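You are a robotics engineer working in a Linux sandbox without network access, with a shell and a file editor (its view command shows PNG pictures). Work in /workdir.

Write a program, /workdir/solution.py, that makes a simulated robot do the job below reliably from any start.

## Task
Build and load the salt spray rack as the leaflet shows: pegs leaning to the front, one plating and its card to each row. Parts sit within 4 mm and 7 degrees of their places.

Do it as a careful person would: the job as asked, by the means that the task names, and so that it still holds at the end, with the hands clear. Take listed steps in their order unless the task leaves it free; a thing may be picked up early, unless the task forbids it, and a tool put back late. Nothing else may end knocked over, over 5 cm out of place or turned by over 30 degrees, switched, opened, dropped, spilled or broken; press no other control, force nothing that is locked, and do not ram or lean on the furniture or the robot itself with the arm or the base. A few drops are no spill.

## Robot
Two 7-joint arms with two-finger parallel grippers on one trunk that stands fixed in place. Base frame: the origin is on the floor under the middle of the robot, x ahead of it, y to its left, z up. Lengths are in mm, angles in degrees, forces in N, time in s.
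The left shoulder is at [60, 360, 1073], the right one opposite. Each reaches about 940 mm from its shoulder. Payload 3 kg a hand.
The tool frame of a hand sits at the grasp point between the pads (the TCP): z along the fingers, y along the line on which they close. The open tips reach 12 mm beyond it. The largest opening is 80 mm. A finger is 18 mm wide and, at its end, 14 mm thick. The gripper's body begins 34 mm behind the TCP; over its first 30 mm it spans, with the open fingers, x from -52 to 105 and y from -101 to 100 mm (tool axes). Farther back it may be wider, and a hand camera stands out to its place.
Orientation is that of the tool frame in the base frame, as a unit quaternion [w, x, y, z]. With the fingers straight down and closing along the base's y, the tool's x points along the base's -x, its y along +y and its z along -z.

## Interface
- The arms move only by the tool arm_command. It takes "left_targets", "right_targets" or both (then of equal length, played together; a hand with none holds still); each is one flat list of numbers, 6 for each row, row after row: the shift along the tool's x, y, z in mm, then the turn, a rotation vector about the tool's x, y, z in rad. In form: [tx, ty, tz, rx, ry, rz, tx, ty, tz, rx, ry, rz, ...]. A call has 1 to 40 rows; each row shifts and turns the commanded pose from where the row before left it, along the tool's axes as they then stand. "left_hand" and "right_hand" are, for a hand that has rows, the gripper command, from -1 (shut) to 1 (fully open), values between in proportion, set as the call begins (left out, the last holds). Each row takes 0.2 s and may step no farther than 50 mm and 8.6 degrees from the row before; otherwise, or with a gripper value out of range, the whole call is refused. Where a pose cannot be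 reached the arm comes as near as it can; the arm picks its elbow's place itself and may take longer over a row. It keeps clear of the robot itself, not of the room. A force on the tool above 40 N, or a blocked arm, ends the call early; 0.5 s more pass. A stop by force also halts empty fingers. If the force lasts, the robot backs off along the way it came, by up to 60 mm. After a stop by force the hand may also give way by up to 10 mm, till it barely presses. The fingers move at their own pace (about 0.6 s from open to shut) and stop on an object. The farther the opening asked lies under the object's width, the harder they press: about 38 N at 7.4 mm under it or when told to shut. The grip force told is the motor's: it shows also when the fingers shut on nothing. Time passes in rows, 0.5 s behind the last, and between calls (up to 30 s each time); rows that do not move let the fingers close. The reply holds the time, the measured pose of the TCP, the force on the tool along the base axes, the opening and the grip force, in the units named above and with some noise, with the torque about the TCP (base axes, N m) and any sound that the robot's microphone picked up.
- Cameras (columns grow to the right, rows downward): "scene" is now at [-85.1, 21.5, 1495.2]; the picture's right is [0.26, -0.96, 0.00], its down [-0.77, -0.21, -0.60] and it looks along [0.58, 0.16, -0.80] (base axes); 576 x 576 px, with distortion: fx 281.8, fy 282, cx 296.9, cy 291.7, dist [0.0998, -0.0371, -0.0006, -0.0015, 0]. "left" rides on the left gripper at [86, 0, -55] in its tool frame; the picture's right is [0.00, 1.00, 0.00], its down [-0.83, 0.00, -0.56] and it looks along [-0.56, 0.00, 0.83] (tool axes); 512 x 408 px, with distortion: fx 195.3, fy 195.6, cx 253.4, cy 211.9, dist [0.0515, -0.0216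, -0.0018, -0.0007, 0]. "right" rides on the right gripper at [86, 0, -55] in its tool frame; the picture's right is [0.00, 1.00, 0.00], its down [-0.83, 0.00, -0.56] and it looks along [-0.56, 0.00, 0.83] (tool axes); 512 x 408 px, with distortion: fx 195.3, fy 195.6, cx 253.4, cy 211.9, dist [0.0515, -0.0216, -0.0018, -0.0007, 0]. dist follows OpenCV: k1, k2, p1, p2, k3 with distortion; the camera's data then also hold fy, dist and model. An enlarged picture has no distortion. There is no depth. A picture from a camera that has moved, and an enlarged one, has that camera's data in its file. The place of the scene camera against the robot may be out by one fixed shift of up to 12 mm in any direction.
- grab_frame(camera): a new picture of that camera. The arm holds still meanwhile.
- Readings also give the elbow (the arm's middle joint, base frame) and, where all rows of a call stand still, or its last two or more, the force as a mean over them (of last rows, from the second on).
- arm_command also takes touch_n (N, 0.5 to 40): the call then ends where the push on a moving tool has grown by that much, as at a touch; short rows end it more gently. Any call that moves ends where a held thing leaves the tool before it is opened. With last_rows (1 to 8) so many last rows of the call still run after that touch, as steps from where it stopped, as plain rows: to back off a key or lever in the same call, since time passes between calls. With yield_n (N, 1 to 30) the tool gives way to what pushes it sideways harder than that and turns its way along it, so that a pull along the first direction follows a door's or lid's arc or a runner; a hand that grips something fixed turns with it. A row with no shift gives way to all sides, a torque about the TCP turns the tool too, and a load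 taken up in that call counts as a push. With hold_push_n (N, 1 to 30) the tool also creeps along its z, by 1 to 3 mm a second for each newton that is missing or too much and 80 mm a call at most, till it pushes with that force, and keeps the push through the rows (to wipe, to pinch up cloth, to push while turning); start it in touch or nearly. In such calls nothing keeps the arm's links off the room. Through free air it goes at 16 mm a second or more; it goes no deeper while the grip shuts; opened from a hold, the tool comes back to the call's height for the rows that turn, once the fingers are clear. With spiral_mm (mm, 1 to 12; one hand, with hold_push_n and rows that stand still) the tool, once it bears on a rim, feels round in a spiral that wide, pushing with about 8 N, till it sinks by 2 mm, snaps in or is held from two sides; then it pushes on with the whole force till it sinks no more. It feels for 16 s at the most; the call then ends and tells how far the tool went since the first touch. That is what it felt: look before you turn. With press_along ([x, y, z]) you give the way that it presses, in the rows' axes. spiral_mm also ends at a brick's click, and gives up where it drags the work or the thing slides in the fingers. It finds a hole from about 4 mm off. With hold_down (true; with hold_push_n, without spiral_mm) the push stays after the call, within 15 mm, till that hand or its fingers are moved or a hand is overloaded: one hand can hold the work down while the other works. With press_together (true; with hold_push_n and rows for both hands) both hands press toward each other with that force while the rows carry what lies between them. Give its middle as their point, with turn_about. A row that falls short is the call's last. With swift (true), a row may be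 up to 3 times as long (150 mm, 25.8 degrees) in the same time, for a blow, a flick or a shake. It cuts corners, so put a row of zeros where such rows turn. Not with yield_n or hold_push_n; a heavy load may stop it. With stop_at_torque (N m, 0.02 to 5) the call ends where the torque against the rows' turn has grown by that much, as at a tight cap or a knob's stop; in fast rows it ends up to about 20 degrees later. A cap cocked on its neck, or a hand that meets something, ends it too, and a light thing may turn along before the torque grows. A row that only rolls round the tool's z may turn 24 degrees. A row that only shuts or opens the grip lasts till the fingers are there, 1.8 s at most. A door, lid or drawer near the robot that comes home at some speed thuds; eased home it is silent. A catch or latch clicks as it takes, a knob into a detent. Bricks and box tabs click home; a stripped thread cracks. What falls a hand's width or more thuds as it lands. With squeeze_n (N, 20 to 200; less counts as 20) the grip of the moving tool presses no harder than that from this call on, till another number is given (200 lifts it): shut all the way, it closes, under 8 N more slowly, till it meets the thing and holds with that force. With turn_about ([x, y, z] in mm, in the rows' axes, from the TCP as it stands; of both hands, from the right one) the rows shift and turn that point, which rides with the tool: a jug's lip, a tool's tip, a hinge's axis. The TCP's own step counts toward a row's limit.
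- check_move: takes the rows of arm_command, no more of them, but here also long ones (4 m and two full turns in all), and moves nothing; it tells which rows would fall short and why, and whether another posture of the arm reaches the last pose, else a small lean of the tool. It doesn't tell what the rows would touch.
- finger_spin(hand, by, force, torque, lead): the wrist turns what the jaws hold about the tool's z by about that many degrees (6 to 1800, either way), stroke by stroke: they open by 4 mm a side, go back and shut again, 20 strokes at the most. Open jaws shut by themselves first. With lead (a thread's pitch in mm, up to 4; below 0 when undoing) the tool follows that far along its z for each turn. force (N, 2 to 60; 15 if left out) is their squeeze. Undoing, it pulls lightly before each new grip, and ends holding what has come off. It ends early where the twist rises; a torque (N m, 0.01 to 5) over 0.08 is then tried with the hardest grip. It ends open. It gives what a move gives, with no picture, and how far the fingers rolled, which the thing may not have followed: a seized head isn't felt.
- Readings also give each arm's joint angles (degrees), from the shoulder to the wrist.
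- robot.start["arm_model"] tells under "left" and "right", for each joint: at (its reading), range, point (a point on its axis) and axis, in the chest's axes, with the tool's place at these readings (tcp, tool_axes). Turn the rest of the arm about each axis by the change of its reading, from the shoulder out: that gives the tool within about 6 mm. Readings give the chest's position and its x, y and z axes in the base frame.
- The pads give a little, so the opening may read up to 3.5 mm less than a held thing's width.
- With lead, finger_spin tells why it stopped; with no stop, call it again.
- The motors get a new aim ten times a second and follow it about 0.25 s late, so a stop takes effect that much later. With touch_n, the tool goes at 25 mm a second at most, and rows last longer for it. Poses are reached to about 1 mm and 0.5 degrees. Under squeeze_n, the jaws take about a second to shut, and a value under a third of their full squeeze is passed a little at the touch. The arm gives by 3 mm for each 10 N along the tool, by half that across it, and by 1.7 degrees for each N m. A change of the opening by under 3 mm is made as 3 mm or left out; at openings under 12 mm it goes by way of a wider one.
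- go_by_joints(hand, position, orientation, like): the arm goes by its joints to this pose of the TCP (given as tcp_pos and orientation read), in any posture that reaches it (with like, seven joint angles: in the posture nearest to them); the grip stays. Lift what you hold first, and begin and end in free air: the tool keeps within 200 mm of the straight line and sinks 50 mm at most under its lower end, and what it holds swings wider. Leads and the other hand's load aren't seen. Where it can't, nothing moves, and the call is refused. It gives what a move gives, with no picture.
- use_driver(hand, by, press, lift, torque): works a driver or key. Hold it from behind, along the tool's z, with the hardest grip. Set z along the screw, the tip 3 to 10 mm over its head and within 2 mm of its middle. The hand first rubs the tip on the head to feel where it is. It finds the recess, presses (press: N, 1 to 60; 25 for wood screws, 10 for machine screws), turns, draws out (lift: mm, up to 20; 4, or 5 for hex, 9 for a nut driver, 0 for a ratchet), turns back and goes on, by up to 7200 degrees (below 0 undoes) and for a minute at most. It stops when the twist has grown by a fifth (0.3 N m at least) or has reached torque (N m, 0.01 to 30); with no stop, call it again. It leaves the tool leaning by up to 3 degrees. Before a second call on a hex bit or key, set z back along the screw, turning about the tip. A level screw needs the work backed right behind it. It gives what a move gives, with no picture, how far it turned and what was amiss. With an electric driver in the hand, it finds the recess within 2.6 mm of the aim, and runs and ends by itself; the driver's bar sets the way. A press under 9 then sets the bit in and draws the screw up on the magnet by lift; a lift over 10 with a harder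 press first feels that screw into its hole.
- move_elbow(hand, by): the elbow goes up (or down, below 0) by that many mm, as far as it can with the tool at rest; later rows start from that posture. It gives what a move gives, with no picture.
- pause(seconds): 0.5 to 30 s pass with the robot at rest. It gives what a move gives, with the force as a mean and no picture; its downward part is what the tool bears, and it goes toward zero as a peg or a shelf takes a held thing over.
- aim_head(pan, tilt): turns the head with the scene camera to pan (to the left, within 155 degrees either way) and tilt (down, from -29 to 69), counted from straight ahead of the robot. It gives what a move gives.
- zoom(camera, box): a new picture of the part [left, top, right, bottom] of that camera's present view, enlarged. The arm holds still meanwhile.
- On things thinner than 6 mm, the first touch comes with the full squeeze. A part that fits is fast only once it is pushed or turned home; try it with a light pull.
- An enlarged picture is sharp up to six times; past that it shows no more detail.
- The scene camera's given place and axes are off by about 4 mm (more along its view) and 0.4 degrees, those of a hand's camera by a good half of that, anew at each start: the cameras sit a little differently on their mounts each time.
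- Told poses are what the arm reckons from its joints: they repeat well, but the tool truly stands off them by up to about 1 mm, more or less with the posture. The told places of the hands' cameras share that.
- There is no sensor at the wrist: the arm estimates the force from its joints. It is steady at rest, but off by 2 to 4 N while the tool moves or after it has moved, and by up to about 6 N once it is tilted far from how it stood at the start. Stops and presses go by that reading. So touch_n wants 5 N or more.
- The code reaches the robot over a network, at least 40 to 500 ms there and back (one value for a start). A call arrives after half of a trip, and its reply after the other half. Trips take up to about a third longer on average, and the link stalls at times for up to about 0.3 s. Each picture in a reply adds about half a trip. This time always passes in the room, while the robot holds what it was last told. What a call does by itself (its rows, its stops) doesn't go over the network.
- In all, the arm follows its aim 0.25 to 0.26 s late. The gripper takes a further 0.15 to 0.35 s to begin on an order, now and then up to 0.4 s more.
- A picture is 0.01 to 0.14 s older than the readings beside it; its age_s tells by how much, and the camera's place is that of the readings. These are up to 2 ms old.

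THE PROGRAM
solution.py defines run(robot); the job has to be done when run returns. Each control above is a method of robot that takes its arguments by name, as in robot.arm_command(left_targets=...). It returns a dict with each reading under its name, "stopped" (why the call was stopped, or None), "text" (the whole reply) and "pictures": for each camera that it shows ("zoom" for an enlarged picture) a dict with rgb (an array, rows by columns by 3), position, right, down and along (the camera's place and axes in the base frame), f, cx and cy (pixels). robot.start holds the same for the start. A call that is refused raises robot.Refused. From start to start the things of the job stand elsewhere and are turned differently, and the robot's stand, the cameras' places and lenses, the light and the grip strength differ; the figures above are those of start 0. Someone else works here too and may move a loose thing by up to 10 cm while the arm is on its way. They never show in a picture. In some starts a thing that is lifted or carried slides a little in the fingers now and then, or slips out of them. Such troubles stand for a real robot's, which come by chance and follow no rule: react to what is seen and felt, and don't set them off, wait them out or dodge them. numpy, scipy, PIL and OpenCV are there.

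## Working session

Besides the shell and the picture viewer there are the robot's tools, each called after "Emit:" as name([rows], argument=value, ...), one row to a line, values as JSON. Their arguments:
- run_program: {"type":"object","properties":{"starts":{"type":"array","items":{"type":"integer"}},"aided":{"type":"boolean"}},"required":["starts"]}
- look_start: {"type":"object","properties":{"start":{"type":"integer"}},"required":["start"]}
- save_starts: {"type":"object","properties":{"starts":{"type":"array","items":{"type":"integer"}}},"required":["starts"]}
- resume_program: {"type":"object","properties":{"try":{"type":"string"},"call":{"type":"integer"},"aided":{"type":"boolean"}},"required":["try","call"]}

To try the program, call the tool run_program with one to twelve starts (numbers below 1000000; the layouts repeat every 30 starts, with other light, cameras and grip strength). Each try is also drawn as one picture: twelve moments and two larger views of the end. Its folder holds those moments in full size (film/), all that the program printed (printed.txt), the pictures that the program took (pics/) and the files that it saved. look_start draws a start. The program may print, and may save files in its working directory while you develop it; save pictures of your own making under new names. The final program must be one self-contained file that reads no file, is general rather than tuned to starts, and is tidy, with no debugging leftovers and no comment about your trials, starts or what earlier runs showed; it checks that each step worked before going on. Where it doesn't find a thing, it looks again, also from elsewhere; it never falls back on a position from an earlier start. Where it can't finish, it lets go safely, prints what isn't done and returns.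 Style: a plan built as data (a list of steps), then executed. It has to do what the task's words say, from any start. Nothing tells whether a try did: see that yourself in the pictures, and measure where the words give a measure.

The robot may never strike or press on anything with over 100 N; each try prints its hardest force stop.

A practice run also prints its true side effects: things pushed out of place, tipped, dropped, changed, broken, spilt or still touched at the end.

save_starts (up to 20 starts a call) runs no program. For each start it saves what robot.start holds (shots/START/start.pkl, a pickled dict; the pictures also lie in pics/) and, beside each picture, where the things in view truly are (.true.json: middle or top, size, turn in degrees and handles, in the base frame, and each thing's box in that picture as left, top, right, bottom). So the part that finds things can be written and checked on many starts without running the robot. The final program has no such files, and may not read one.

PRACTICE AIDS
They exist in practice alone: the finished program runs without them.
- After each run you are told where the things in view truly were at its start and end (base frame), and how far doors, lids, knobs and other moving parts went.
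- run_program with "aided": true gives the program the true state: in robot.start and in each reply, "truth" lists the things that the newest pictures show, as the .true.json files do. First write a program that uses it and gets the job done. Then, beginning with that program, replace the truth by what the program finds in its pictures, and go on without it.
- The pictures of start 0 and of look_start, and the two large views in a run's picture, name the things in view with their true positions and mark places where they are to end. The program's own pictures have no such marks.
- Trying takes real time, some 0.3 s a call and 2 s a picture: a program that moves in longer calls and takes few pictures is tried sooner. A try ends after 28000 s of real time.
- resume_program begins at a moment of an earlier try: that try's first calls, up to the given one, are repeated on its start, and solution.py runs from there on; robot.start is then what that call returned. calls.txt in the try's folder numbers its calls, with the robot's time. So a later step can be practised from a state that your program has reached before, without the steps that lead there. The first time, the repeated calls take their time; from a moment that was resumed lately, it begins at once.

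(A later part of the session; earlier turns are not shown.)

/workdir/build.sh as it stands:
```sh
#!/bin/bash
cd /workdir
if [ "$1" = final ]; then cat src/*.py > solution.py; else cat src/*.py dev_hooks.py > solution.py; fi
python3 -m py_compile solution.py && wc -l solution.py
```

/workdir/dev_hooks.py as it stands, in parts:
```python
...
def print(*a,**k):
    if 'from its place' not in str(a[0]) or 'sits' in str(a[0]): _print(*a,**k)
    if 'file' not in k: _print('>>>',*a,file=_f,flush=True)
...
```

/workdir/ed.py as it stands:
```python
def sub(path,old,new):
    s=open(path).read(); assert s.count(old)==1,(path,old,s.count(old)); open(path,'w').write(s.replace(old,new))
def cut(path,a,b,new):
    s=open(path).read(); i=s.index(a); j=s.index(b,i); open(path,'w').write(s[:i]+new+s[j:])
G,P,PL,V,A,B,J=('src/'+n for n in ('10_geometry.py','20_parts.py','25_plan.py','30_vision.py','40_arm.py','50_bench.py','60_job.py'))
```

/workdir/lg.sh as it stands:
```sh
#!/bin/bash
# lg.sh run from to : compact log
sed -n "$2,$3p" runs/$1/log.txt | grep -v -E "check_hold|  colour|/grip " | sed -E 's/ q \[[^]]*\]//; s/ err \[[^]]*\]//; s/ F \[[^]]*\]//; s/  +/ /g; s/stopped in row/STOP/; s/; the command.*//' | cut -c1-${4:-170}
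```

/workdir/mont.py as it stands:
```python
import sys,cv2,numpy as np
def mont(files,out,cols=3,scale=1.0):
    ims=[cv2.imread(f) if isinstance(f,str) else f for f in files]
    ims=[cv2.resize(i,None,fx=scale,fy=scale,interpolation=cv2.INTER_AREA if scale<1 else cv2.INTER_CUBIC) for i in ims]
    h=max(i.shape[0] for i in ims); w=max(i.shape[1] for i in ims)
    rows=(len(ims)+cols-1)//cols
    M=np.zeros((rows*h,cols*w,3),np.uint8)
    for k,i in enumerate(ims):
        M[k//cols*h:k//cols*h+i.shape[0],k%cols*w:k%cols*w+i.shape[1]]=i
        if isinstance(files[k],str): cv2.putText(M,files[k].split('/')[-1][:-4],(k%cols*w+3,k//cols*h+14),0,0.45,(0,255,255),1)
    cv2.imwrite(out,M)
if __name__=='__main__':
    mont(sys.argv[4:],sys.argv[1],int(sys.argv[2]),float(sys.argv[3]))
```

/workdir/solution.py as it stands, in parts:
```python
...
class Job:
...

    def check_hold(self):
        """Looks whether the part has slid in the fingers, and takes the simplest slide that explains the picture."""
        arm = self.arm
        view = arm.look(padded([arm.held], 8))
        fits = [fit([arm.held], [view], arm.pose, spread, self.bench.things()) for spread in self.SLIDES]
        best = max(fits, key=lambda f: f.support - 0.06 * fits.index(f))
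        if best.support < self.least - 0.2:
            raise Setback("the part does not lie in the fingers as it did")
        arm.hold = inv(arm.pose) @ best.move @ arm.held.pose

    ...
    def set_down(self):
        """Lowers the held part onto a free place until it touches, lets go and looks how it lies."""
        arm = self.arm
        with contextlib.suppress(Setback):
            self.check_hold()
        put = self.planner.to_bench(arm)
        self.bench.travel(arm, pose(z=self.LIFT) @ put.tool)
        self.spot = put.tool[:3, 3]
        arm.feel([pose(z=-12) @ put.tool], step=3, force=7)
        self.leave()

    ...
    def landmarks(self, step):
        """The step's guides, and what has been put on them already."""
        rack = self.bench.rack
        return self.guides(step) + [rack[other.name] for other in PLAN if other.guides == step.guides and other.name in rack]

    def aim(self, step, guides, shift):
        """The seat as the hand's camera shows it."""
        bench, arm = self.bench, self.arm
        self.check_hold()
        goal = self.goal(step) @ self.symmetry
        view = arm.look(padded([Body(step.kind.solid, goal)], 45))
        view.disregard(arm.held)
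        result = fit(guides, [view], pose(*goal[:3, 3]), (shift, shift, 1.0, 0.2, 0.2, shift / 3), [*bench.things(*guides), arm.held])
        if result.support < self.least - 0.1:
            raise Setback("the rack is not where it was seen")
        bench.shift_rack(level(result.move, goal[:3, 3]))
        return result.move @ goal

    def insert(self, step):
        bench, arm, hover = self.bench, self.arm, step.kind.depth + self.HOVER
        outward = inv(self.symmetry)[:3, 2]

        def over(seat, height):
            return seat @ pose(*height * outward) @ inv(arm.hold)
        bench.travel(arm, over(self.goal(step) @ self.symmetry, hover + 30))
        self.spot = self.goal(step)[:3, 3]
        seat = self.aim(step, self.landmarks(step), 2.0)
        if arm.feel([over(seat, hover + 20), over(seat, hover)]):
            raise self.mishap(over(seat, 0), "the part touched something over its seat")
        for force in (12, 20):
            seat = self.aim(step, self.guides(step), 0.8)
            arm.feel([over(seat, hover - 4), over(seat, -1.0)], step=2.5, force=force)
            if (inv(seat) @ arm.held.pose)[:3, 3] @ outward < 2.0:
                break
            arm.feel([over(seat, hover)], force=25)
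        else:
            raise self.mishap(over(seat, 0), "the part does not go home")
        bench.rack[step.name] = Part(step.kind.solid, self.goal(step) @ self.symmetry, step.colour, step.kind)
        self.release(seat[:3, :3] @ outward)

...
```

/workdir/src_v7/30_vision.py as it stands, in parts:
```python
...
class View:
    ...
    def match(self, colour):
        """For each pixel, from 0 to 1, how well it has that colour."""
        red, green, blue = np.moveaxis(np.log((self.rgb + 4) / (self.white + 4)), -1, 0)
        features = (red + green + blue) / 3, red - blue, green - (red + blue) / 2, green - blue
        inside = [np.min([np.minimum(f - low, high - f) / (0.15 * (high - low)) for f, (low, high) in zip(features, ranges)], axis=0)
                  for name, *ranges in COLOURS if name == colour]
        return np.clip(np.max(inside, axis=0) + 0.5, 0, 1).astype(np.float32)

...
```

```bash
cd /workdir && grep -E "fit#3(1[0-9]|2[0-7]|3[5-9]|40) " runs/037_start118/log.txt | cut -c1-120; grep to_seat runs/037_start118/log.txt | tail -3 | cut -c1-220; d=runs/037_start118; python3 mont.py m.png 3 1.0 $d/f315.jpg $d/f316.jpg $d/f321.jpg $d/f327.jpg $d/f335.jpg $d/f340.jpg
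```

```text
  fit#310 check_hold card [ 0.  -0.1  0.1  0.1 -0.  -0. ] sup 0.80 f 735
  fit#311 check_hold card [-0.1 -0.1 -1.3  0.1 -0.4 -0. ] sup 0.66 f 735
  fit#312 check_hold card [ 0.  -0.  -0.1 -0.2 -6.6 -0.9] sup 0.89 f 735
  fit#313 check_hold card [ 1.1 -0.  -0.8  0.1 -7.4 -0. ] sup 0.89 f 735
  fit#314 check_hold card [ 1.2  0.1 -0.9  0.1 -7.5 -0.8] sup 0.89 f 735
  fit#315 aim bar [-0.3  0.9  0.6  0.1 -0.1  0.1] sup 0.84 f 302
  fit#316 check_hold card [-0. -0.  0.  0. -0. -0.] sup 0.78 f 736
  fit#317 check_hold card [ 0.  -0.   0.1  0.   1.5 -0. ] sup 0.86 f 736
  fit#318 check_hold card [0.  0.  0.1 1.3 2.1 0.9] sup 0.93 f 736
  fit#319 check_hold card [-1.1  0.   0.8 -0.   3.2 -0. ] sup 0.88 f 736
  fit#320 check_hold card [ 1.  -0.  -0.6  1.3  1.2  1. ] sup 0.94 f 736
  fit#321 aim bar [ 0.2 -1.   0.2  0.   0.   0.1] sup 0.95 f 204
  fit#322 check_hold card [ 0.   0.  -0.   0.   0.1 -0. ] sup 0.81 f 728
  fit#323 check_hold card [ 0.   0.  -0.   0.   0.3 -0. ] sup 0.80 f 728
  fit#324 check_hold card [ 0.   0.1 -0.1  0.7  0.4  0.8] sup 0.80 f 728
  fit#325 check_hold card [ 0.1  0.2 -0.3 -0.2 -7.4  0. ] sup 0.96 f 728
  fit#326 check_hold card [ 0.3  0.1 -0.4 -1.2 -7.9 -2.4] sup 1.00 f 728
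  fit#327 aim bar [-0.1 -0.2 -0.1  0.   0.   0. ] sup 0.92 f 205
  fit#335 check_hold card [ 0.  0. -0.  0. -0. -0.] sup 0.88 f 746
  fit#336 check_hold card [ 0.   0.   0.6  0.  -0.8 -0. ] sup 1.00 f 746
  fit#337 check_hold card [ 0.  -0.   0.6 -0.5 -1.1 -2. ] sup 1.00 f 746
  fit#338 check_hold card [ 1.   0.  -0.   0.  -1.8 -0. ] sup 1.00 f 746
  fit#339 check_hold card [ 1.  -0.1 -0.  -0.5 -1.9 -2.1] sup 0.99 f 746
  fit#340 aim bar [ 0.4 -0.9  0.2  0.1  0.  -0. ] sup 0.96 f 201
   to_seat right [ 645.3 -189.4  794.1 -172.7   15.  -180. ] tilt 15 w 24.0 cramp 1.4 -> [484.   64.4 889.  177.   15.  180. ] tilt 15 w 24.0 cramp 6.8 1.1s
   to_seat right [ 592.8 -142.8  794.7 -164.1   15.   180. ] tilt 15 w 24.0 cramp 0.0 -> [434.5  68.6 869.  177.   15.  180. ] tilt 15 w 24.0 cramp 6.8 0.5s
   to_seat right [ 620.4 -238.6  795.3 -164.8    0.   180. ] tilt 0 w 24.0 cramp 0.0 -> [384.6  71.2 849.  176.9   0.  180. ] tilt 0 w 24.0 cramp 5.2 1.4s
```

View /workdir/m.png

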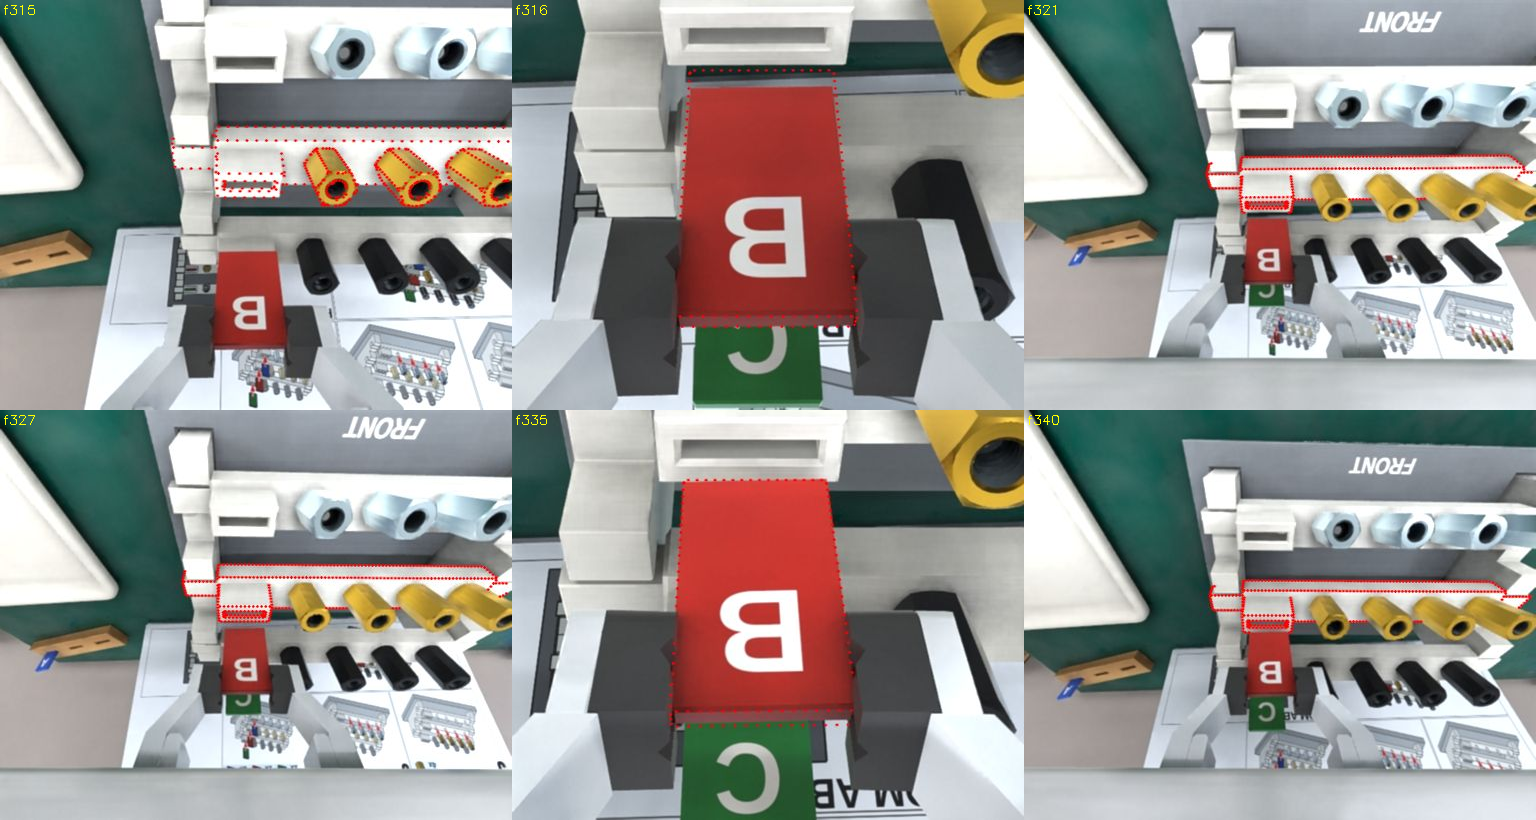

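```bash
cd /workdir && cat > hs.py <<'E'
import re,glob,numpy as np,sys
rows=[]
for d in sorted(glob.glob('runs/037_*')+glob.glob('runs/029_*')):
    L=open(d+'/log.txt').read().split('\n'); i=0
    while i<len(L):
        if ' check_hold ' in L[i] and 'fit#' in L[i] and all(' check_hold ' in l for l in L[i:i+5]):
            g=[re.match(r'\s*fit#(\d+) check_hold (\w+) \[(.*?)\] sup ([\d.]+)',l) for l in L[i:i+5]]
            v=np.array([[float(x) for x in m[3].split()] for m in g]); s=np.array([float(m[4]) for m in g])
            nxt=[l for l in L[i+5:i+16] if 'insert/feel' in l][:1]
            rows.append((d[5:],int(g[0][1]),g[0][2],v,s,'STOP' if nxt and 'stopped' in nxt[0] else '')); i+=5
        else: i+=1
print(len(rows))
for kind in ('end','bar','nut','card'):
    R=[r for r in rows if r[2]==kind]; s0=np.array([r[4][0] for r in R]); gain=np.array([r[4].max()-r[4][0] for r in R])
    print(kind,len(R),'s0 pct',np.percentile(s0,[1,5,25,50]).round(2),'gain pct',np.percentile(gain,[50,90,95,99]).round(2))
for r in rows:
    a=(r[4]-0.06*np.arange(5)).argmax(); b=(r[4]-0.025*np.arange(5)).argmax()
    big=lambda k:np.abs(r[3][k][:3]).max()>1.2 or np.abs(r[3][k][3:5]).max()>2.5
    if a!=b and (big(a) or big(b)): print(r[0],r[1],r[2],r[4],a,b,r[3][b],r[5])
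E
python3 hs.py
```

```text
983
end 100 s0 pct [0.81 0.93 0.95 0.97] gain pct [0.   0.01 0.02 0.16]
bar 144 s0 pct [0.52 0.82 0.87 0.89] gain pct [0.01 0.04 0.05 0.37]
nut 584 s0 pct [0.53 0.77 0.88 0.92] gain pct [0.02 0.04 0.06 0.41]
card 155 s0 pct [0.29 0.56 0.76 0.85] gain pct [0.08 0.29 0.35 0.54]
029_start40 261 nut [0.58 0.93 0.96 0.94 0.95] 1 2 [-0.  -0.2 -1.3 -0.5 -0.   0. ] 
029_start45 69 bar [0.63 0.84 0.87 0.89 0.84] 1 2 [-0.2 -0.1 -0.  -0.4  4.4  0. ] 
029_start51 141 nut [0.61 0.85 0.91 0.92 0.92] 1 2 [-0.1  0.1  1.7  0.2  0.6 -0. ] 
029_start52 306 card [0.29 0.3  0.42 0.34 0.48] 2 4 [-3.2  0.7  1.9 -0.9 -3.3  0. ] 
029_start54 319 card [0.61 0.8  0.81 0.92 0.85] 1 3 [-2.5  0.   1.3 -0.   7.9 -0. ] 
037_start118 310 card [0.8  0.66 0.89 0.89 0.89] 0 2 [ 0.  -0.  -0.1 -0.2 -6.6 -0.9] 
037_start118 322 card [0.81 0.8  0.8  0.96 1.  ] 0 4 [ 0.3  0.1 -0.4 -1.2 -7.9 -2.4] STOP
037_start118 329 card [0.67 0.68 0.92 0.98 0.97] 2 3 [  0.8   0.1  -1.1  -0.  -10.   -0. ] 
037_start119 325 card [0.88 0.69 0.94 0.92 0.95] 0 2 [-0.   0.  -2.6  0.1  3.1 -0. ] 
037_start125 317 card [0.63 0.88 0.94 0.95 0.95] 1 2 [-0.  -0.  -1.7 -0.  -1.7 -0.2] 
```

```bash
cd /workdir && python3 - <<'E'
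exec(open('ed.py').read())
sub(J,'''    def check_hold(self):
        """Looks whether the part has slid in the fingers, and takes the simplest slide that explains the picture."""''','''    def check_hold(self, thrift=0.04):
        """Looks whether the part has slid in the fingers; a freer slide has to explain the picture better by thrift."""''')
sub(J,"f.support - 0.06 * fits.index(f)","f.support - thrift * fits.index(f)")
sub(J,'''        bench, arm = self.bench, self.arm
        self.check_hold()
        goal = self.goal(step) @ self.symmetry''','''        bench, arm = self.bench, self.arm
        goal = self.goal(step) @ self.symmetry''')
sub(J,'''        seat = self.aim(step, self.landmarks(step), 2.0)''','''        self.check_hold()
        seat = self.aim(step, self.landmarks(step), 2.0)''')
sub(J,'''        for force in (12, 20):
            seat''','''        for force, thrift in ((12, 0.04), (20, 0.015)):
            self.check_hold(thrift)
            seat''')
E
cat src/*.py dev_hooks.py drop3_hooks.py > solution.py && python3 -m py_compile solution.py
```

```text
(no output)
```

Emit:
run_program(starts=[57,58,13,20,59,5], aided=true)

```text
start 57: the program ran to its end; ended at 1662 s after 996 calls; force stops 2, the hardest at 40 N; side effects: none; picture: runs/038_start57/film.png
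truly, at the start (base frame, mm): grey rack base middle [594.0, 248.0, 761.0], turned -82.0 degrees; stepped rack end middle [439.0, 328.0, 790.0], turned 4.0 degrees; stepped rack end middle [434.0, 154.0, 790.0], turned 4.0 degrees; peg bar middle [567.0, 455.0, 768.0], turned 3.0 degrees; silver test nut middle [541.0, -11.0, 768.0], turned -89.0 degrees; silver test nut middle [491.0, -12.0, 768.0], turned -89.0 degrees; silver test nut middle [492.0, -108.0, 768.0], turned -89.0 degrees; silver test nut middle [591.0, -10.0, 768.0], turned -89.0 degrees; blue lot card middle [766.0, -148.0, 775.0], turned -91.0 degrees; peg bar middle [575.0, 518.0, 768.0], turned 0.0 degrees; gold test nut middle [592.0, -106.0, 768.0], turned -89.0 degrees; gold test nut middle [542.0, -107.0, 768.0], turned -89.0 degrees; gold test nut middle [641.0, -58.0, 768.0], turned -89.0 degrees; gold test nut middle [591.0, -58.0, 768.0], turned -89.0 degrees; red lot card middle [768.0, -48.0, 775.0], turned -91.0 degrees; peg bar middle [632.0, 594.0, 768.0], turned -13.0 degrees
truly, at the end (base frame, mm): grey rack base middle [594.0, 248.0, 761.0], turned -82.0 degrees; stepped rack end middle [609.0, 144.0, 800.0], turned -82.0 degrees; stepped rack end middle [579.0, 352.0, 800.0], turned -82.0 degrees; peg bar middle [643.0, 256.0, 846.0], turned -82.0 degrees; silver test nut middle [529.0, 315.0, 818.0], turned -82.0 degrees; silver test nut middle [535.0, 278.0, 818.0], turned -81.0 degrees; silver test nut middle [545.0, 203.0, 818.0], turned 39.0 degrees; silver test nut middle [540.0, 240.0, 818.0], turned -82.0 degrees; blue lot card middle [556.0, 164.0, 829.0], turned 99.0 degrees; peg bar middle [545.0, 241.0, 806.0], turned -82.0 degrees; gold test nut middle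 [595.0, 211.0, 839.0], turned 98.0 degrees; gold test nut middle [589.0, 249.0, 838.0], turned -82.0 degrees; gold test nut middle [578.0, 324.0, 838.0], turned -82.0 degrees; gold test nut middle [584.0, 287.0, 839.0], turned -82.0 degrees; red lot card middle [605.0, 172.0, 849.0], turned -81.0 degrees; peg bar middle [594.0, 249.0, 826.0], turned -82.0 degrees
black nut 4: practice drop
gold nut 4: practice drop
silver nut 4: practice drop
green card: practice drop
green card: the hand touched something on its way down
green card: the hand touched something on its way down
green card: the hand touched something on its way down
green card: the hand touched something on its way down
green card: stopped in row 8 (left hand): the force on the tool passed its limit at 40 N (the readings are from after the stop); the commanded pose is now the measured one
green card: the hand touched something on its way down
red card: practice drop
blue card: practice drop
The rack is built and loaded.
real 1678 s

start 58: the program ran to its end; ended at 9105 s after 3780 calls; force stops 0; side effects: sr holder tipped; sr holder on the floor; sr card0 on the floor; sr card1 on the floor; sr card2 on the floor; se tray was pushed out of place; picture: runs/038_start58/film.png
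truly, at the start (base frame, mm): grey rack base middle [437.0, 145.0, 761.0], turned -93.0 degrees; stepped rack end middle [283.0, 252.0, 790.0], turned -1.0 degrees; stepped rack end middle [289.0, 65.0, 790.0], turned 6.0 degrees; peg bar middle [429.0, 335.0, 768.0], turned -11.0 degrees; silver test nut middle [362.0, -117.0, 768.0], turned -88.0 degrees; silver test nut middle [312.0, -119.0, 768.0], turned -88.0 degrees; silver test nut middle [316.0, -215.0, 768.0], turned -88.0 degrees; silver test nut middle [412.0, -114.0, 768.0], turned -88.0 degrees; blue lot card middle [652.0, -238.0, 775.0], turned -81.0 degrees; peg bar middle [488.0, 427.0, 768.0], turned -3.0 degrees; gold test nut middle [416.0, -210.0, 768.0], turned -88.0 degrees; gold test nut middle [366.0, -213.0, 768.0], turned -88.0 degrees; gold test nut middle [464.0, -160.0, 768.0], turned -88.0 degrees; gold test nut middle [414.0, -162.0, 768.0], turned -88.0 degrees; red lot card middle [636.0, -140.0, 775.0], turned -81.0 degrees; peg bar middle [447.0, 493.0, 768.0], turned -3.0 degrees
truly, at the end (base frame, mm): grey rack base middle [437.0, 145.0, 761.0], turned -93.0 degrees; stepped rack end middle [443.0, 250.0, 800.0], turned -93.0 degrees; stepped rack end middle [432.0, 40.0, 800.0], turned -93.0 degrees; peg bar middle [437.0, 145.0, 826.0], turned -93.0 degrees; silver test nut middle [387.0, 223.0, 818.0], turned -92.0 degrees; silver test nut middle [385.0, 184.0, 818.0], turned -93.0 degrees; silver test nut middle [383.0, 146.0, 819.0], turned -33.0 degrees; silver test nut middle [412.0, -114.0, 768.0], turned -87.0 degrees; blue lot card middle [640.0, -587.0, 2.0], turned 26.0 degrees; peg bar middle [488.0, 130.0, 829.0], turned -93.0 degrees; gold test nut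 middle [366.0, -212.0, 768.0], turned -87.0 degrees; gold test nut middle [414.0, -162.0, 768.0], turned -87.0 degrees; peg bar middle [388.0, 147.0, 806.0], turned -93.0 degrees; black test nut middle [314.0, -166.0, 768.0], turned -87.0 degrees; black test nut middle [461.0, -111.0, 768.0], turned -87.0 degrees; black test nut middle [364.0, -164.0, 768.0], turned -87.0 degrees
front bar: the part is not where it was seen
middle bar: the part slipped out of the fingers
middle bar: the fingers did not close on the part
middle bar: the part slipped out of the fingers
back bar: the part is not where it was seen
back bar: the part is not where it was seen
back bar: the part is not where it was seen
back bar: the part is not where it was seen
back bar: the part is not where it was seen
back bar: the part is not at its place
back bar: the part slipped out of the fingers
back bar: the part slipped out of the fingers
back bar: the part is not where it was seen
gold nut 1: the part is not where it was seen
gold nut 1: there is no room to look from above
gold nut 1: there is no room to look from above
gold nut 1: there is no room to look from above
gold nut 1: there is no room to look from above
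gold nut 1: there is no room to look from above
gold nut 1: the hand touched something on its way down
gold nut 1: the hand touched something on its way down
gold nut 2: the hand touched something on its way down
gold nut 2: the part is not where it was seen
gold nut 2: the hand touched something on its way down
gold nut 3: the hand touched something on its way down
gold nut 3: the hand touched something on its way down
gold nut 3: no such part is in sight
gold nut 4: no such part is in sight
gold nut 4: the part is not where it was seen
gold nut 4: the hand touched something on its way down
silver nut 4: the part is not where it was seen
silver nut 4: no such part is in sight
silver nut 4: no such part is in sight
red card: no such part is in sight
red card: no such part is in sight
red card: no such part is in sight
blue card: the part is not where it was seen
blue card: there is no room to look from above
blue card: no such part is in sight
blue card: no such part is in sight
blue card: there is no room to look from above
blue card: no such part is in sight
Not done: back bar, black nut 1, black nut 2, black nut 3, black nut 4, gold nut 1, gold nut 2, gold nut 3, gold nut 4, silver nut 4, green card, red card, blue card
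real 9991 s

start 13: the program ran to its end; ended at 1497 s after 959 calls; force stops 1, the hardest at 40 N; side effects: none; picture: runs/038_start13/film.png
truly, at the start (base frame, mm): grey rack base middle [539.0, 262.0, 761.0], turned -96.0 degrees; stepped rack end middle [404.0, 339.0, 790.0], turned 0.0 degrees; stepped rack end middle [382.0, 151.0, 790.0], turned 3.0 degrees; peg bar middle [507.0, 455.0, 768.0], turned -2.0 degrees; silver test nut middle [490.0, 1.0, 768.0], turned -94.0 degrees; silver test nut middle [440.0, 5.0, 768.0], turned -94.0 degrees; silver test nut middle [434.0, -91.0, 768.0], turned -94.0 degrees; silver test nut middle [540.0, -2.0, 768.0], turned -94.0 degrees; blue lot card middle [674.0, -125.0, 775.0], turned -91.0 degrees; peg bar middle [512.0, 519.0, 768.0], turned 2.0 degrees; gold test nut middle [533.0, -98.0, 768.0], turned -94.0 degrees; gold test nut middle [483.0, -94.0, 768.0], turned -94.0 degrees; gold test nut middle [587.0, -53.0, 768.0], turned -94.0 degrees; gold test nut middle [537.0, -50.0, 768.0], turned -94.0 degrees; red lot card middle [676.0, -25.0, 775.0], turned -91.0 degrees; peg bar middle [565.0, 592.0, 768.0], turned -9.0 degrees
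truly, at the end (base frame, mm): grey rack base middle [539.0, 262.0, 761.0], turned -96.0 degrees; stepped rack end middle [550.0, 367.0, 800.0], turned -96.0 degrees; stepped rack end middle [528.0, 158.0, 800.0], turned -96.0 degrees; peg bar middle [589.0, 257.0, 846.0], turned -96.0 degrees; silver test nut middle [493.0, 345.0, 818.0], turned -96.0 degrees; silver test nut middle [490.0, 307.0, 819.0], turned -96.0 degrees; silver test nut middle [481.0, 231.0, 819.0], turned -96.0 degrees; silver test nut middle [485.0, 269.0, 819.0], turned -96.0 degrees; blue lot card middle [481.0, 191.0, 829.0], turned 84.0 degrees; peg bar middle [490.0, 268.0, 806.0], turned -96.0 degrees; gold test nut middle [531.0, 226.0, 839.0], turned 25.0 degrees; gold test nut middle [535.0, 264.0, 838.0], turned -96.0 degrees; gold test nut middle [543.0, 339.0, 838.0], turned -96.0 degrees; gold test nut middle [539.0, 302.0, 838.0], turned -96.0 degrees; red lot card middle [665.0, 107.0, 762.0], turned 1.0 degrees; peg bar middle [539.0, 263.0, 826.0], turned -96.0 degrees
black nut 4: practice drop
black nut 4: the hand touched something on its way down
black nut 4: the hand touched something on its way down
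gold nut 4: practice drop
silver nut 3: the part is not where it was seen
silver nut 4: practice drop
green card: practice drop
red card: practice drop
red card: the part lies out of the hand's reach
red card: the part lies out of the hand's reach
red card: the part lies out of the hand's reach
red card: the part lies out of the hand's reach
red card: the part lies out of the hand's reach
red card: the part lies out of the hand's reach
red card: the part lies out of the hand's reach
red card: the part lies out of the hand's reach
blue card: practice drop
Not done: red card
real 1619 s

start 20: the program ran to its end; ended at 1487 s after 955 calls; force stops 3, the hardest at 40 N; side effects: none; picture: runs/038_start20/film.png
truly, at the start (base frame, mm): grey rack base middle [537.0, 131.0, 761.0], turned -96.0 degrees; stepped rack end middle [386.0, 178.0, 790.0], turned 1.0 degrees; stepped rack end middle [410.0, 10.0, 790.0], turned 0.0 degrees; peg bar middle [518.0, 314.0, 768.0], turned 5.0 degrees; silver test nut middle [485.0, -127.0, 768.0], turned -88.0 degrees; silver test nut middle [435.0, -128.0, 768.0], turned -88.0 degrees; silver test nut middle [437.0, -224.0, 768.0], turned -88.0 degrees; silver test nut middle [535.0, -125.0, 768.0], turned -88.0 degrees; blue lot card middle [669.0, -291.0, 775.0], turned -96.0 degrees; peg bar middle [531.0, 373.0, 768.0], turned 3.0 degrees; gold test nut middle [537.0, -221.0, 768.0], turned -88.0 degrees; gold test nut middle [487.0, -223.0, 768.0], turned -88.0 degrees; gold test nut middle [586.0, -172.0, 768.0], turned -88.0 degrees; gold test nut middle [536.0, -173.0, 768.0], turned -88.0 degrees; red lot card middle [679.0, -191.0, 775.0], turned -96.0 degrees; peg bar middle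 [493.0, 448.0, 768.0], turned -179.0 degrees
truly, at the end (base frame, mm): grey rack base middle [537.0, 131.0, 761.0], turned -96.0 degrees; stepped rack end middle [549.0, 235.0, 800.0], turned -96.0 degrees; stepped rack end middle [527.0, 26.0, 800.0], turned -96.0 degrees; peg bar middle [538.0, 132.0, 826.0], turned -96.0 degrees; silver test nut middle [492.0, 211.0, 818.0], turned -96.0 degrees; silver test nut middle [488.0, 173.0, 819.0], turned -96.0 degrees; silver test nut middle [481.0, 97.0, 819.0], turned -37.0 degrees; silver test nut middle [484.0, 135.0, 819.0], turned -97.0 degrees; blue lot card middle [462.0, -37.0, 752.0], turned 30.0 degrees; peg bar middle [588.0, 127.0, 846.0], turned -96.0 degrees; gold test nut middle [530.0, 94.0, 839.0], turned 25.0 degrees; gold test nut middle [538.0, 170.0, 838.0], turned -96.0 degrees; gold test nut middle [534.0, 133.0, 839.0], turned -96.0 degrees; gold test nut middle [542.0, 208.0, 838.0], turned -96.0 degrees; red lot card middle [531.0, 55.0, 849.0], turned 84.0 degrees; peg bar middle [488.0, 135.0, 806.0], turned -96.0 degrees
front bar: the part is not where it was seen
black nut 4: practice drop
gold nut 4: practice drop
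silver nut 4: practice drop
silver nut 4: the hand touched something on its way down
green card: practice drop
red card: practice drop
red card: the fingers did not close on the part
blue card: practice drop
blue card: the hand touched something on its way down
blue card: the hand touched something on its way down
blue card: the hand touched something on its way down
blue card: the hand touched something on its way down
blue card: the part is not where it was seen
blue card: the part is not where it was seen
blue card: the hand touched something on its way down
blue card: the hand touched something on its way down
Not done: blue card
real 1395 s

start 59: the program ran to its end; ended at 2023 s after 1127 calls; force stops 0; side effects: none; picture: runs/038_start59/film.png
truly, at the start (base frame, mm): grey rack base middle [533.0, 202.0, 761.0], turned -88.0 degrees; stepped rack end middle [393.0, 288.0, 790.0], turned 7.0 degrees; stepped rack end middle [402.0, 103.0, 790.0], turned -7.0 degrees; peg bar middle [511.0, 409.0, 768.0], turned -7.0 degrees; silver test nut middle [472.0, -34.0, 768.0], turned -92.0 degrees; silver test nut middle [422.0, -32.0, 768.0], turned -92.0 degrees; silver test nut middle [418.0, -128.0, 768.0], turned -92.0 degrees; silver test nut middle [522.0, -36.0, 768.0], turned -92.0 degrees; blue lot card middle [682.0, -195.0, 775.0], turned -81.0 degrees; peg bar middle [577.0, 486.0, 768.0], turned -3.0 degrees; gold test nut middle [518.0, -132.0, 768.0], turned -92.0 degrees; gold test nut middle [468.0, -130.0, 768.0], turned -92.0 degrees; gold test nut middle [570.0, -86.0, 768.0], turned -92.0 degrees; gold test nut middle [520.0, -84.0, 768.0], turned -92.0 degrees; red lot card middle [667.0, -96.0, 775.0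], turned -81.0 degrees; peg bar middle [528.0, 558.0, 768.0], turned 175.0 degrees
truly, at the end (base frame, mm): grey rack base middle [533.0, 202.0, 761.0], turned -88.0 degrees; stepped rack end middle [529.0, 307.0, 800.0], turned -88.0 degrees; stepped rack end middle [537.0, 97.0, 800.0], turned -88.0 degrees; peg bar middle [483.0, 202.0, 806.0], turned -88.0 degrees; silver test nut middle [480.0, 202.0, 819.0], turned -88.0 degrees; silver test nut middle [478.0, 240.0, 819.0], turned -88.0 degrees; silver test nut middle [481.0, 164.0, 819.0], turned -88.0 degrees; silver test nut middle [476.0, 277.0, 818.0], turned -88.0 degrees; blue lot card middle [581.0, 397.0, 752.0], turned -150.0 degrees; peg bar middle [571.0, 516.0, 762.0], turned 17.0 degrees; gold test nut middle [530.0, 165.0, 838.0], turned 151.0 degrees; gold test nut middle [528.0, 203.0, 838.0], turned -88.0 degrees; gold test nut middle [527.0, 241.0, 838.0], turned -88.0 degrees; gold test nut middle [526.0, 279.0, 838.0], turned -88.0 degrees; red lot card middle [535.0, 126.0, 849.0], turned 92.0 degrees; peg bar middle [533.0, 203.0, 826.0], turned -88.0 degrees
front bar: the part slipped out of the fingers
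back bar: the part is not where it was seen
back bar: the part is not where it was seen
back bar: the part is not where it was seen
back bar: the part is not where it was seen
back bar: the part is not where it was seen
back bar: the part is not where it was seen
back bar: the part is not where it was seen
back bar: the part is not where it was seen
back bar: the part is not where it was seen
gold nut 2: the part is not where it was seen
gold nut 3: the part slipped out of the fingers
gold nut 4: practice drop
silver nut 4: practice drop
silver nut 4: the part slipped out of the fingers
red card: practice drop
red card: the part does not go home
blue card: practice drop
blue card: the part is not where it was seen
blue card: the part is not where it was seen
blue card: the part is not where it was seen
blue card: the part is not where it was seen
blue card: the part is not where it was seen
blue card: the part is not where it was seen
blue card: the part is not where it was seen
blue card: the part is not where it was seen
Not done: back bar, black nut 1, black nut 2, black nut 3, black nut 4, green card, blue card
real 1903 s

start 5: the program ran to its end; ended at 1496 s after 1028 calls; force stops 0; side effects: none; picture: runs/038_start5/film.png
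truly, at the start (base frame, mm): grey rack base middle [443.0, 208.0, 761.0], turned -86.0 degrees; stepped rack end middle [286.0, 294.0, 790.0], turned 1.0 degrees; stepped rack end middle [308.0, 109.0, 790.0], turned -2.0 degrees; peg bar middle [409.0, 405.0, 768.0], turned -1.0 degrees; silver test nut middle [370.0, -56.0, 768.0], turned -86.0 degrees; silver test nut middle [320.0, -59.0, 768.0], turned -86.0 degrees; silver test nut middle [326.0, -154.0, 768.0], turned -86.0 degrees; silver test nut middle [419.0, -52.0, 768.0], turned -86.0 degrees; blue lot card middle [620.0, -164.0, 775.0], turned -103.0 degrees; peg bar middle [498.0, 462.0, 768.0], turned 1.0 degrees; gold test nut middle [425.0, -148.0, 768.0], turned -86.0 degrees; gold test nut middle [375.0, -151.0, 768.0], turned -86.0 degrees; gold test nut middle [472.0, -97.0, 768.0], turned -86.0 degrees; gold test nut middle [422.0, -100.0, 768.0], turned -86.0 degrees; red lot card middle [642.0, -67.0, 775.0], turned -103.0 degrees; peg bar middle [394.0, 513.0, 768.0], turned 177.0 degrees
truly, at the end (base frame, mm): grey rack base middle [443.0, 208.0, 761.0], turned -86.0 degrees; stepped rack end middle [434.0, 313.0, 800.0], turned -86.0 degrees; stepped rack end middle [451.0, 104.0, 800.0], turned -86.0 degrees; peg bar middle [443.0, 210.0, 826.0], turned -86.0 degrees; silver test nut middle [383.0, 280.0, 818.0], turned -85.0 degrees; silver test nut middle [389.0, 205.0, 819.0], turned -85.0 degrees; silver test nut middle [392.0, 167.0, 819.0], turned 35.0 degrees; silver test nut middle [386.0, 243.0, 819.0], turned -85.0 degrees; blue lot card middle [399.0, 128.0, 829.0], turned 95.0 degrees; peg bar middle [393.0, 205.0, 806.0], turned -86.0 degrees; gold test nut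 middle [441.0, 172.0, 838.0], turned -85.0 degrees; gold test nut middle [439.0, 210.0, 839.0], turned -85.0 degrees; gold test nut middle [432.0, 285.0, 838.0], turned -86.0 degrees; gold test nut middle [435.0, 248.0, 839.0], turned -85.0 degrees; red lot card middle [448.0, 133.0, 849.0], turned -86.0 degrees; peg bar middle [492.0, 213.0, 846.0], turned -86.0 degrees
black nut 4: practice drop
black nut 4: the part is not where it was seen
black nut 4: the part is not where it was seen
gold nut 4: practice drop
silver nut 4: practice drop
green card: practice drop
green card: the fingers did not close on the part
red card: practice drop
red card: the hand touched something on its way down
blue card: practice drop
blue card: the part is not where it was seen
The rack is built and loaded.
real 1610 s
```

```bash
cd /workdir && ./build.sh final; grep -n '>>>' runs/038_start59/log.txt | head -16 | cut -c1-110; n=$(grep -n 'back bar: the part is not where' runs/038_start59/log.txt | head -1 | cut -d: -f1); ./lg.sh 038_start59 $((n-12)) $((n+50)) 200
```

```text
1811 solution.py
72:>>> right end: 0.4 mm and 0.1 degrees from its place
105:>>> left end: 0.2 mm and 0.2 degrees from its place
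118:>>> front bar: the part slipped out of the fingers
159:>>> front bar: 1.0 mm and 0.1 degrees from its place
191:>>> middle bar: 0.3 mm and 0.2 degrees from its place
201:>>> back bar: the part is not where it was seen
218:>>> back bar: the part is not where it was seen
235:>>> back bar: the part is not where it was seen
253:>>> back bar: the part is not where it was seen
270:>>> back bar: the part is not where it was seen
288:>>> back bar: the part is not where it was seen
305:>>> back bar: the part is not where it was seen
324:>>> back bar: the part is not where it was seen
341:>>> back bar: the part is not where it was seen
374:>>> gold nut 1: 1.3 mm and 0.3 degrees from its place
379:>>> gold nut 2: the part is not where it was seen
 fit#75 measure bar [ 0. 0.1 0.3 0.1 -0.1 -0.2] sup 0.92 f 202
>>> middle bar: 0.3 mm and 0.2 degrees from its place
 costs []
 to_seat None 0.0s
 costs [11.2 12.3 12.8 31.8 36.1]
 to_take left [651.5 551.4 768.8 105. 29.8 179.9] tilt 30 w 32.6 cramp 1.0 0.5s
258s l travel/go/go 15 [643. 583.3 824.9] w 39.0 0.0 
 fit#76 sight bar [ 0.3 0.9 -1.2 -0.1 -0.1 0.3] sup 0.96 f 305
262s l take/seize/feel 14 [651.3 552.3 767.9] w 39.0 0.2 
 fit#77 sight bar [ 0. -0. 0.2 -0. 0.1 -0. ] sup 0.05 f 264
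>>> back bar: the part is not where it was seen
265s l see_through/recover/feel 3 [650.9 552. 807.5] w 39.0 0.1 
268s l travel/go/go 8 [582.3 716. 978.3] w 39.0 0.1 
274s l travel/go/go 8 [442.2 656.6 978.1] w 80.0 0.0 
 hunt#78 bar white ['0.94[580.3 519.1 763.9 15. -0. -90. ]'] 11.5s
 truth [([581.0, 518.0, 762.0], 15.0, 90)]
 costs []
 to_seat None 0.0s
 costs [10.2 12. 12.4 30.8 35.7]
 to_take left [651.1 552.8 769.4 105. 30. 179.9] tilt 30 w 32.6 cramp 1.0 3.6s
288s l travel/go/go 8 [642.2 583.3 825.2] w 80.0 0.0 
 fit#79 sight bar [ 0.7 -0.4 -1.5 -0. -0.1 0.3] sup 0.96 f 304
294s l take/seize/feel 15 [651.3 553.2 768.2] w 40.1 0.1 
 fit#80 sight bar [ 0. -0. -0.1 0. -0. 0. ] sup 0.03 f 266
>>> back bar: the part is not where it was seen
297s l see_through/recover/feel 3 [651.4 552.9 808.2] w 40.1 0.1 
301s l travel/go/go 13 [ 563.9 520.9 1083.3] w 40.1 0.1 
308s l travel/go/go 20 [ 592.7 530.9 1081.9] w 80.0 0.1 
 hunt#81 bar white ['1.01[581.2 517.6 763.5 15. -0. -89.9]'] 15.9s
 truth [([581.0, 518.0, 762.0], 15.0, 90)]
 costs []
 to_seat None 0.0s
 costs [10.4 12.8 13.2 31. 36.6]
 to_take left [651.9 551.3 769. 105. 29.9 180. ] tilt 30 w 32.6 cramp 1.0 3.1s
321s l travel/go/go 11 [644.5 582.4 825.4] w 80.0 0.2 
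 fit#82 sight bar [ 0.2 1.3 -1.2 -0.1 -0.1 0.3] sup 0.97 f 306
327s l take/seize/feel 15 [652. 552.7 768.3] w 40.1 0.0 
 fit#83 sight bar [-0. 0. 0.1 -0. 0. -0. ] sup 0.02 f 265
>>> back bar: the part is not where it was seen
330s l see_through/recover/feel 3 [652.3 552.5 808.5] w 40.1 0.0 
332s l raise_elbow [652.2 552.6 808.2] elbow [318.1, 422.9, 1264.1] [303.9, 452.1, 1269.1] 
335s l travel/go/go 8 [581.6 714.6 978.2] w 40.1 0.1 
340s l travel/go/go 8 [442.7 656.4 977.6] w 80.0 0.0 
 hunt#84 bar white ['0.95[580.8 518.6 763.1 15.1 -0.1 -90. ]'] 17.0s
 truth [([581.0, 518.0, 762.0], 15.0, 90)]
 costs []
 to_seat None 0.0s
 costs [10.1 12. 12.4 30.8 35.8]
 to_take left [651.4 552.4 768.7 105. 30. 179.9] tilt 30 w 32.6 cramp 1.0 3.9s
354s l travel/go/go 8 [643.4 584.1 826.6] w 80.0 0.0 
 fit#85 sight bar [ 0.4 0.1 -0.4 -0.1 0. 0.2] sup 0.97 f 306
360s l take/seize/feel 15 [651.5 553.4 768.5] w 40.1 0.1 
```

```bash
cd /workdir && d=runs/038_start59; python3 mont.py m.png 3 0.9 $d/f076.jpg $d/f077.jpg $d/f080.jpg; grep -n '>>>' runs/038_start58/log.txt | head -24 | cut -c1-110
```

```text
70:>>> right end: 0.4 mm and 0.2 degrees from its place
102:>>> left end: 0.6 mm and 0.0 degrees from its place
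109:>>> front bar: the part is not where it was seen
154:>>> front bar: 0.8 mm and 0.1 degrees from its place
166:>>> middle bar: the part slipped out of the fingers
191:>>> middle bar: the fingers did not close on the part
213:>>> middle bar: the part slipped out of the fingers
258:>>> middle bar: 0.3 mm and 0.1 degrees from its place
265:>>> back bar: the part is not where it was seen
280:>>> back bar: the part is not where it was seen
295:>>> back bar: the part is not where it was seen
310:>>> back bar: the part is not where it was seen
325:>>> back bar: the part is not where it was seen
370:>>> back bar: the part is not at its place
401:>>> back bar: the part slipped out of the fingers
432:>>> back bar: the part slipped out of the fingers
450:>>> back bar: the part is not where it was seen
457:>>> gold nut 1: the part is not where it was seen
653:>>> gold nut 1: there is no room to look from above
808:>>> gold nut 1: there is no room to look from above
955:>>> gold nut 1: there is no room to look from above
1137:>>> gold nut 1: there is no room to look from above
1225:>>> gold nut 1: there is no room to look from above
1438:>>> gold nut 1: the hand touched something on its way down
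```

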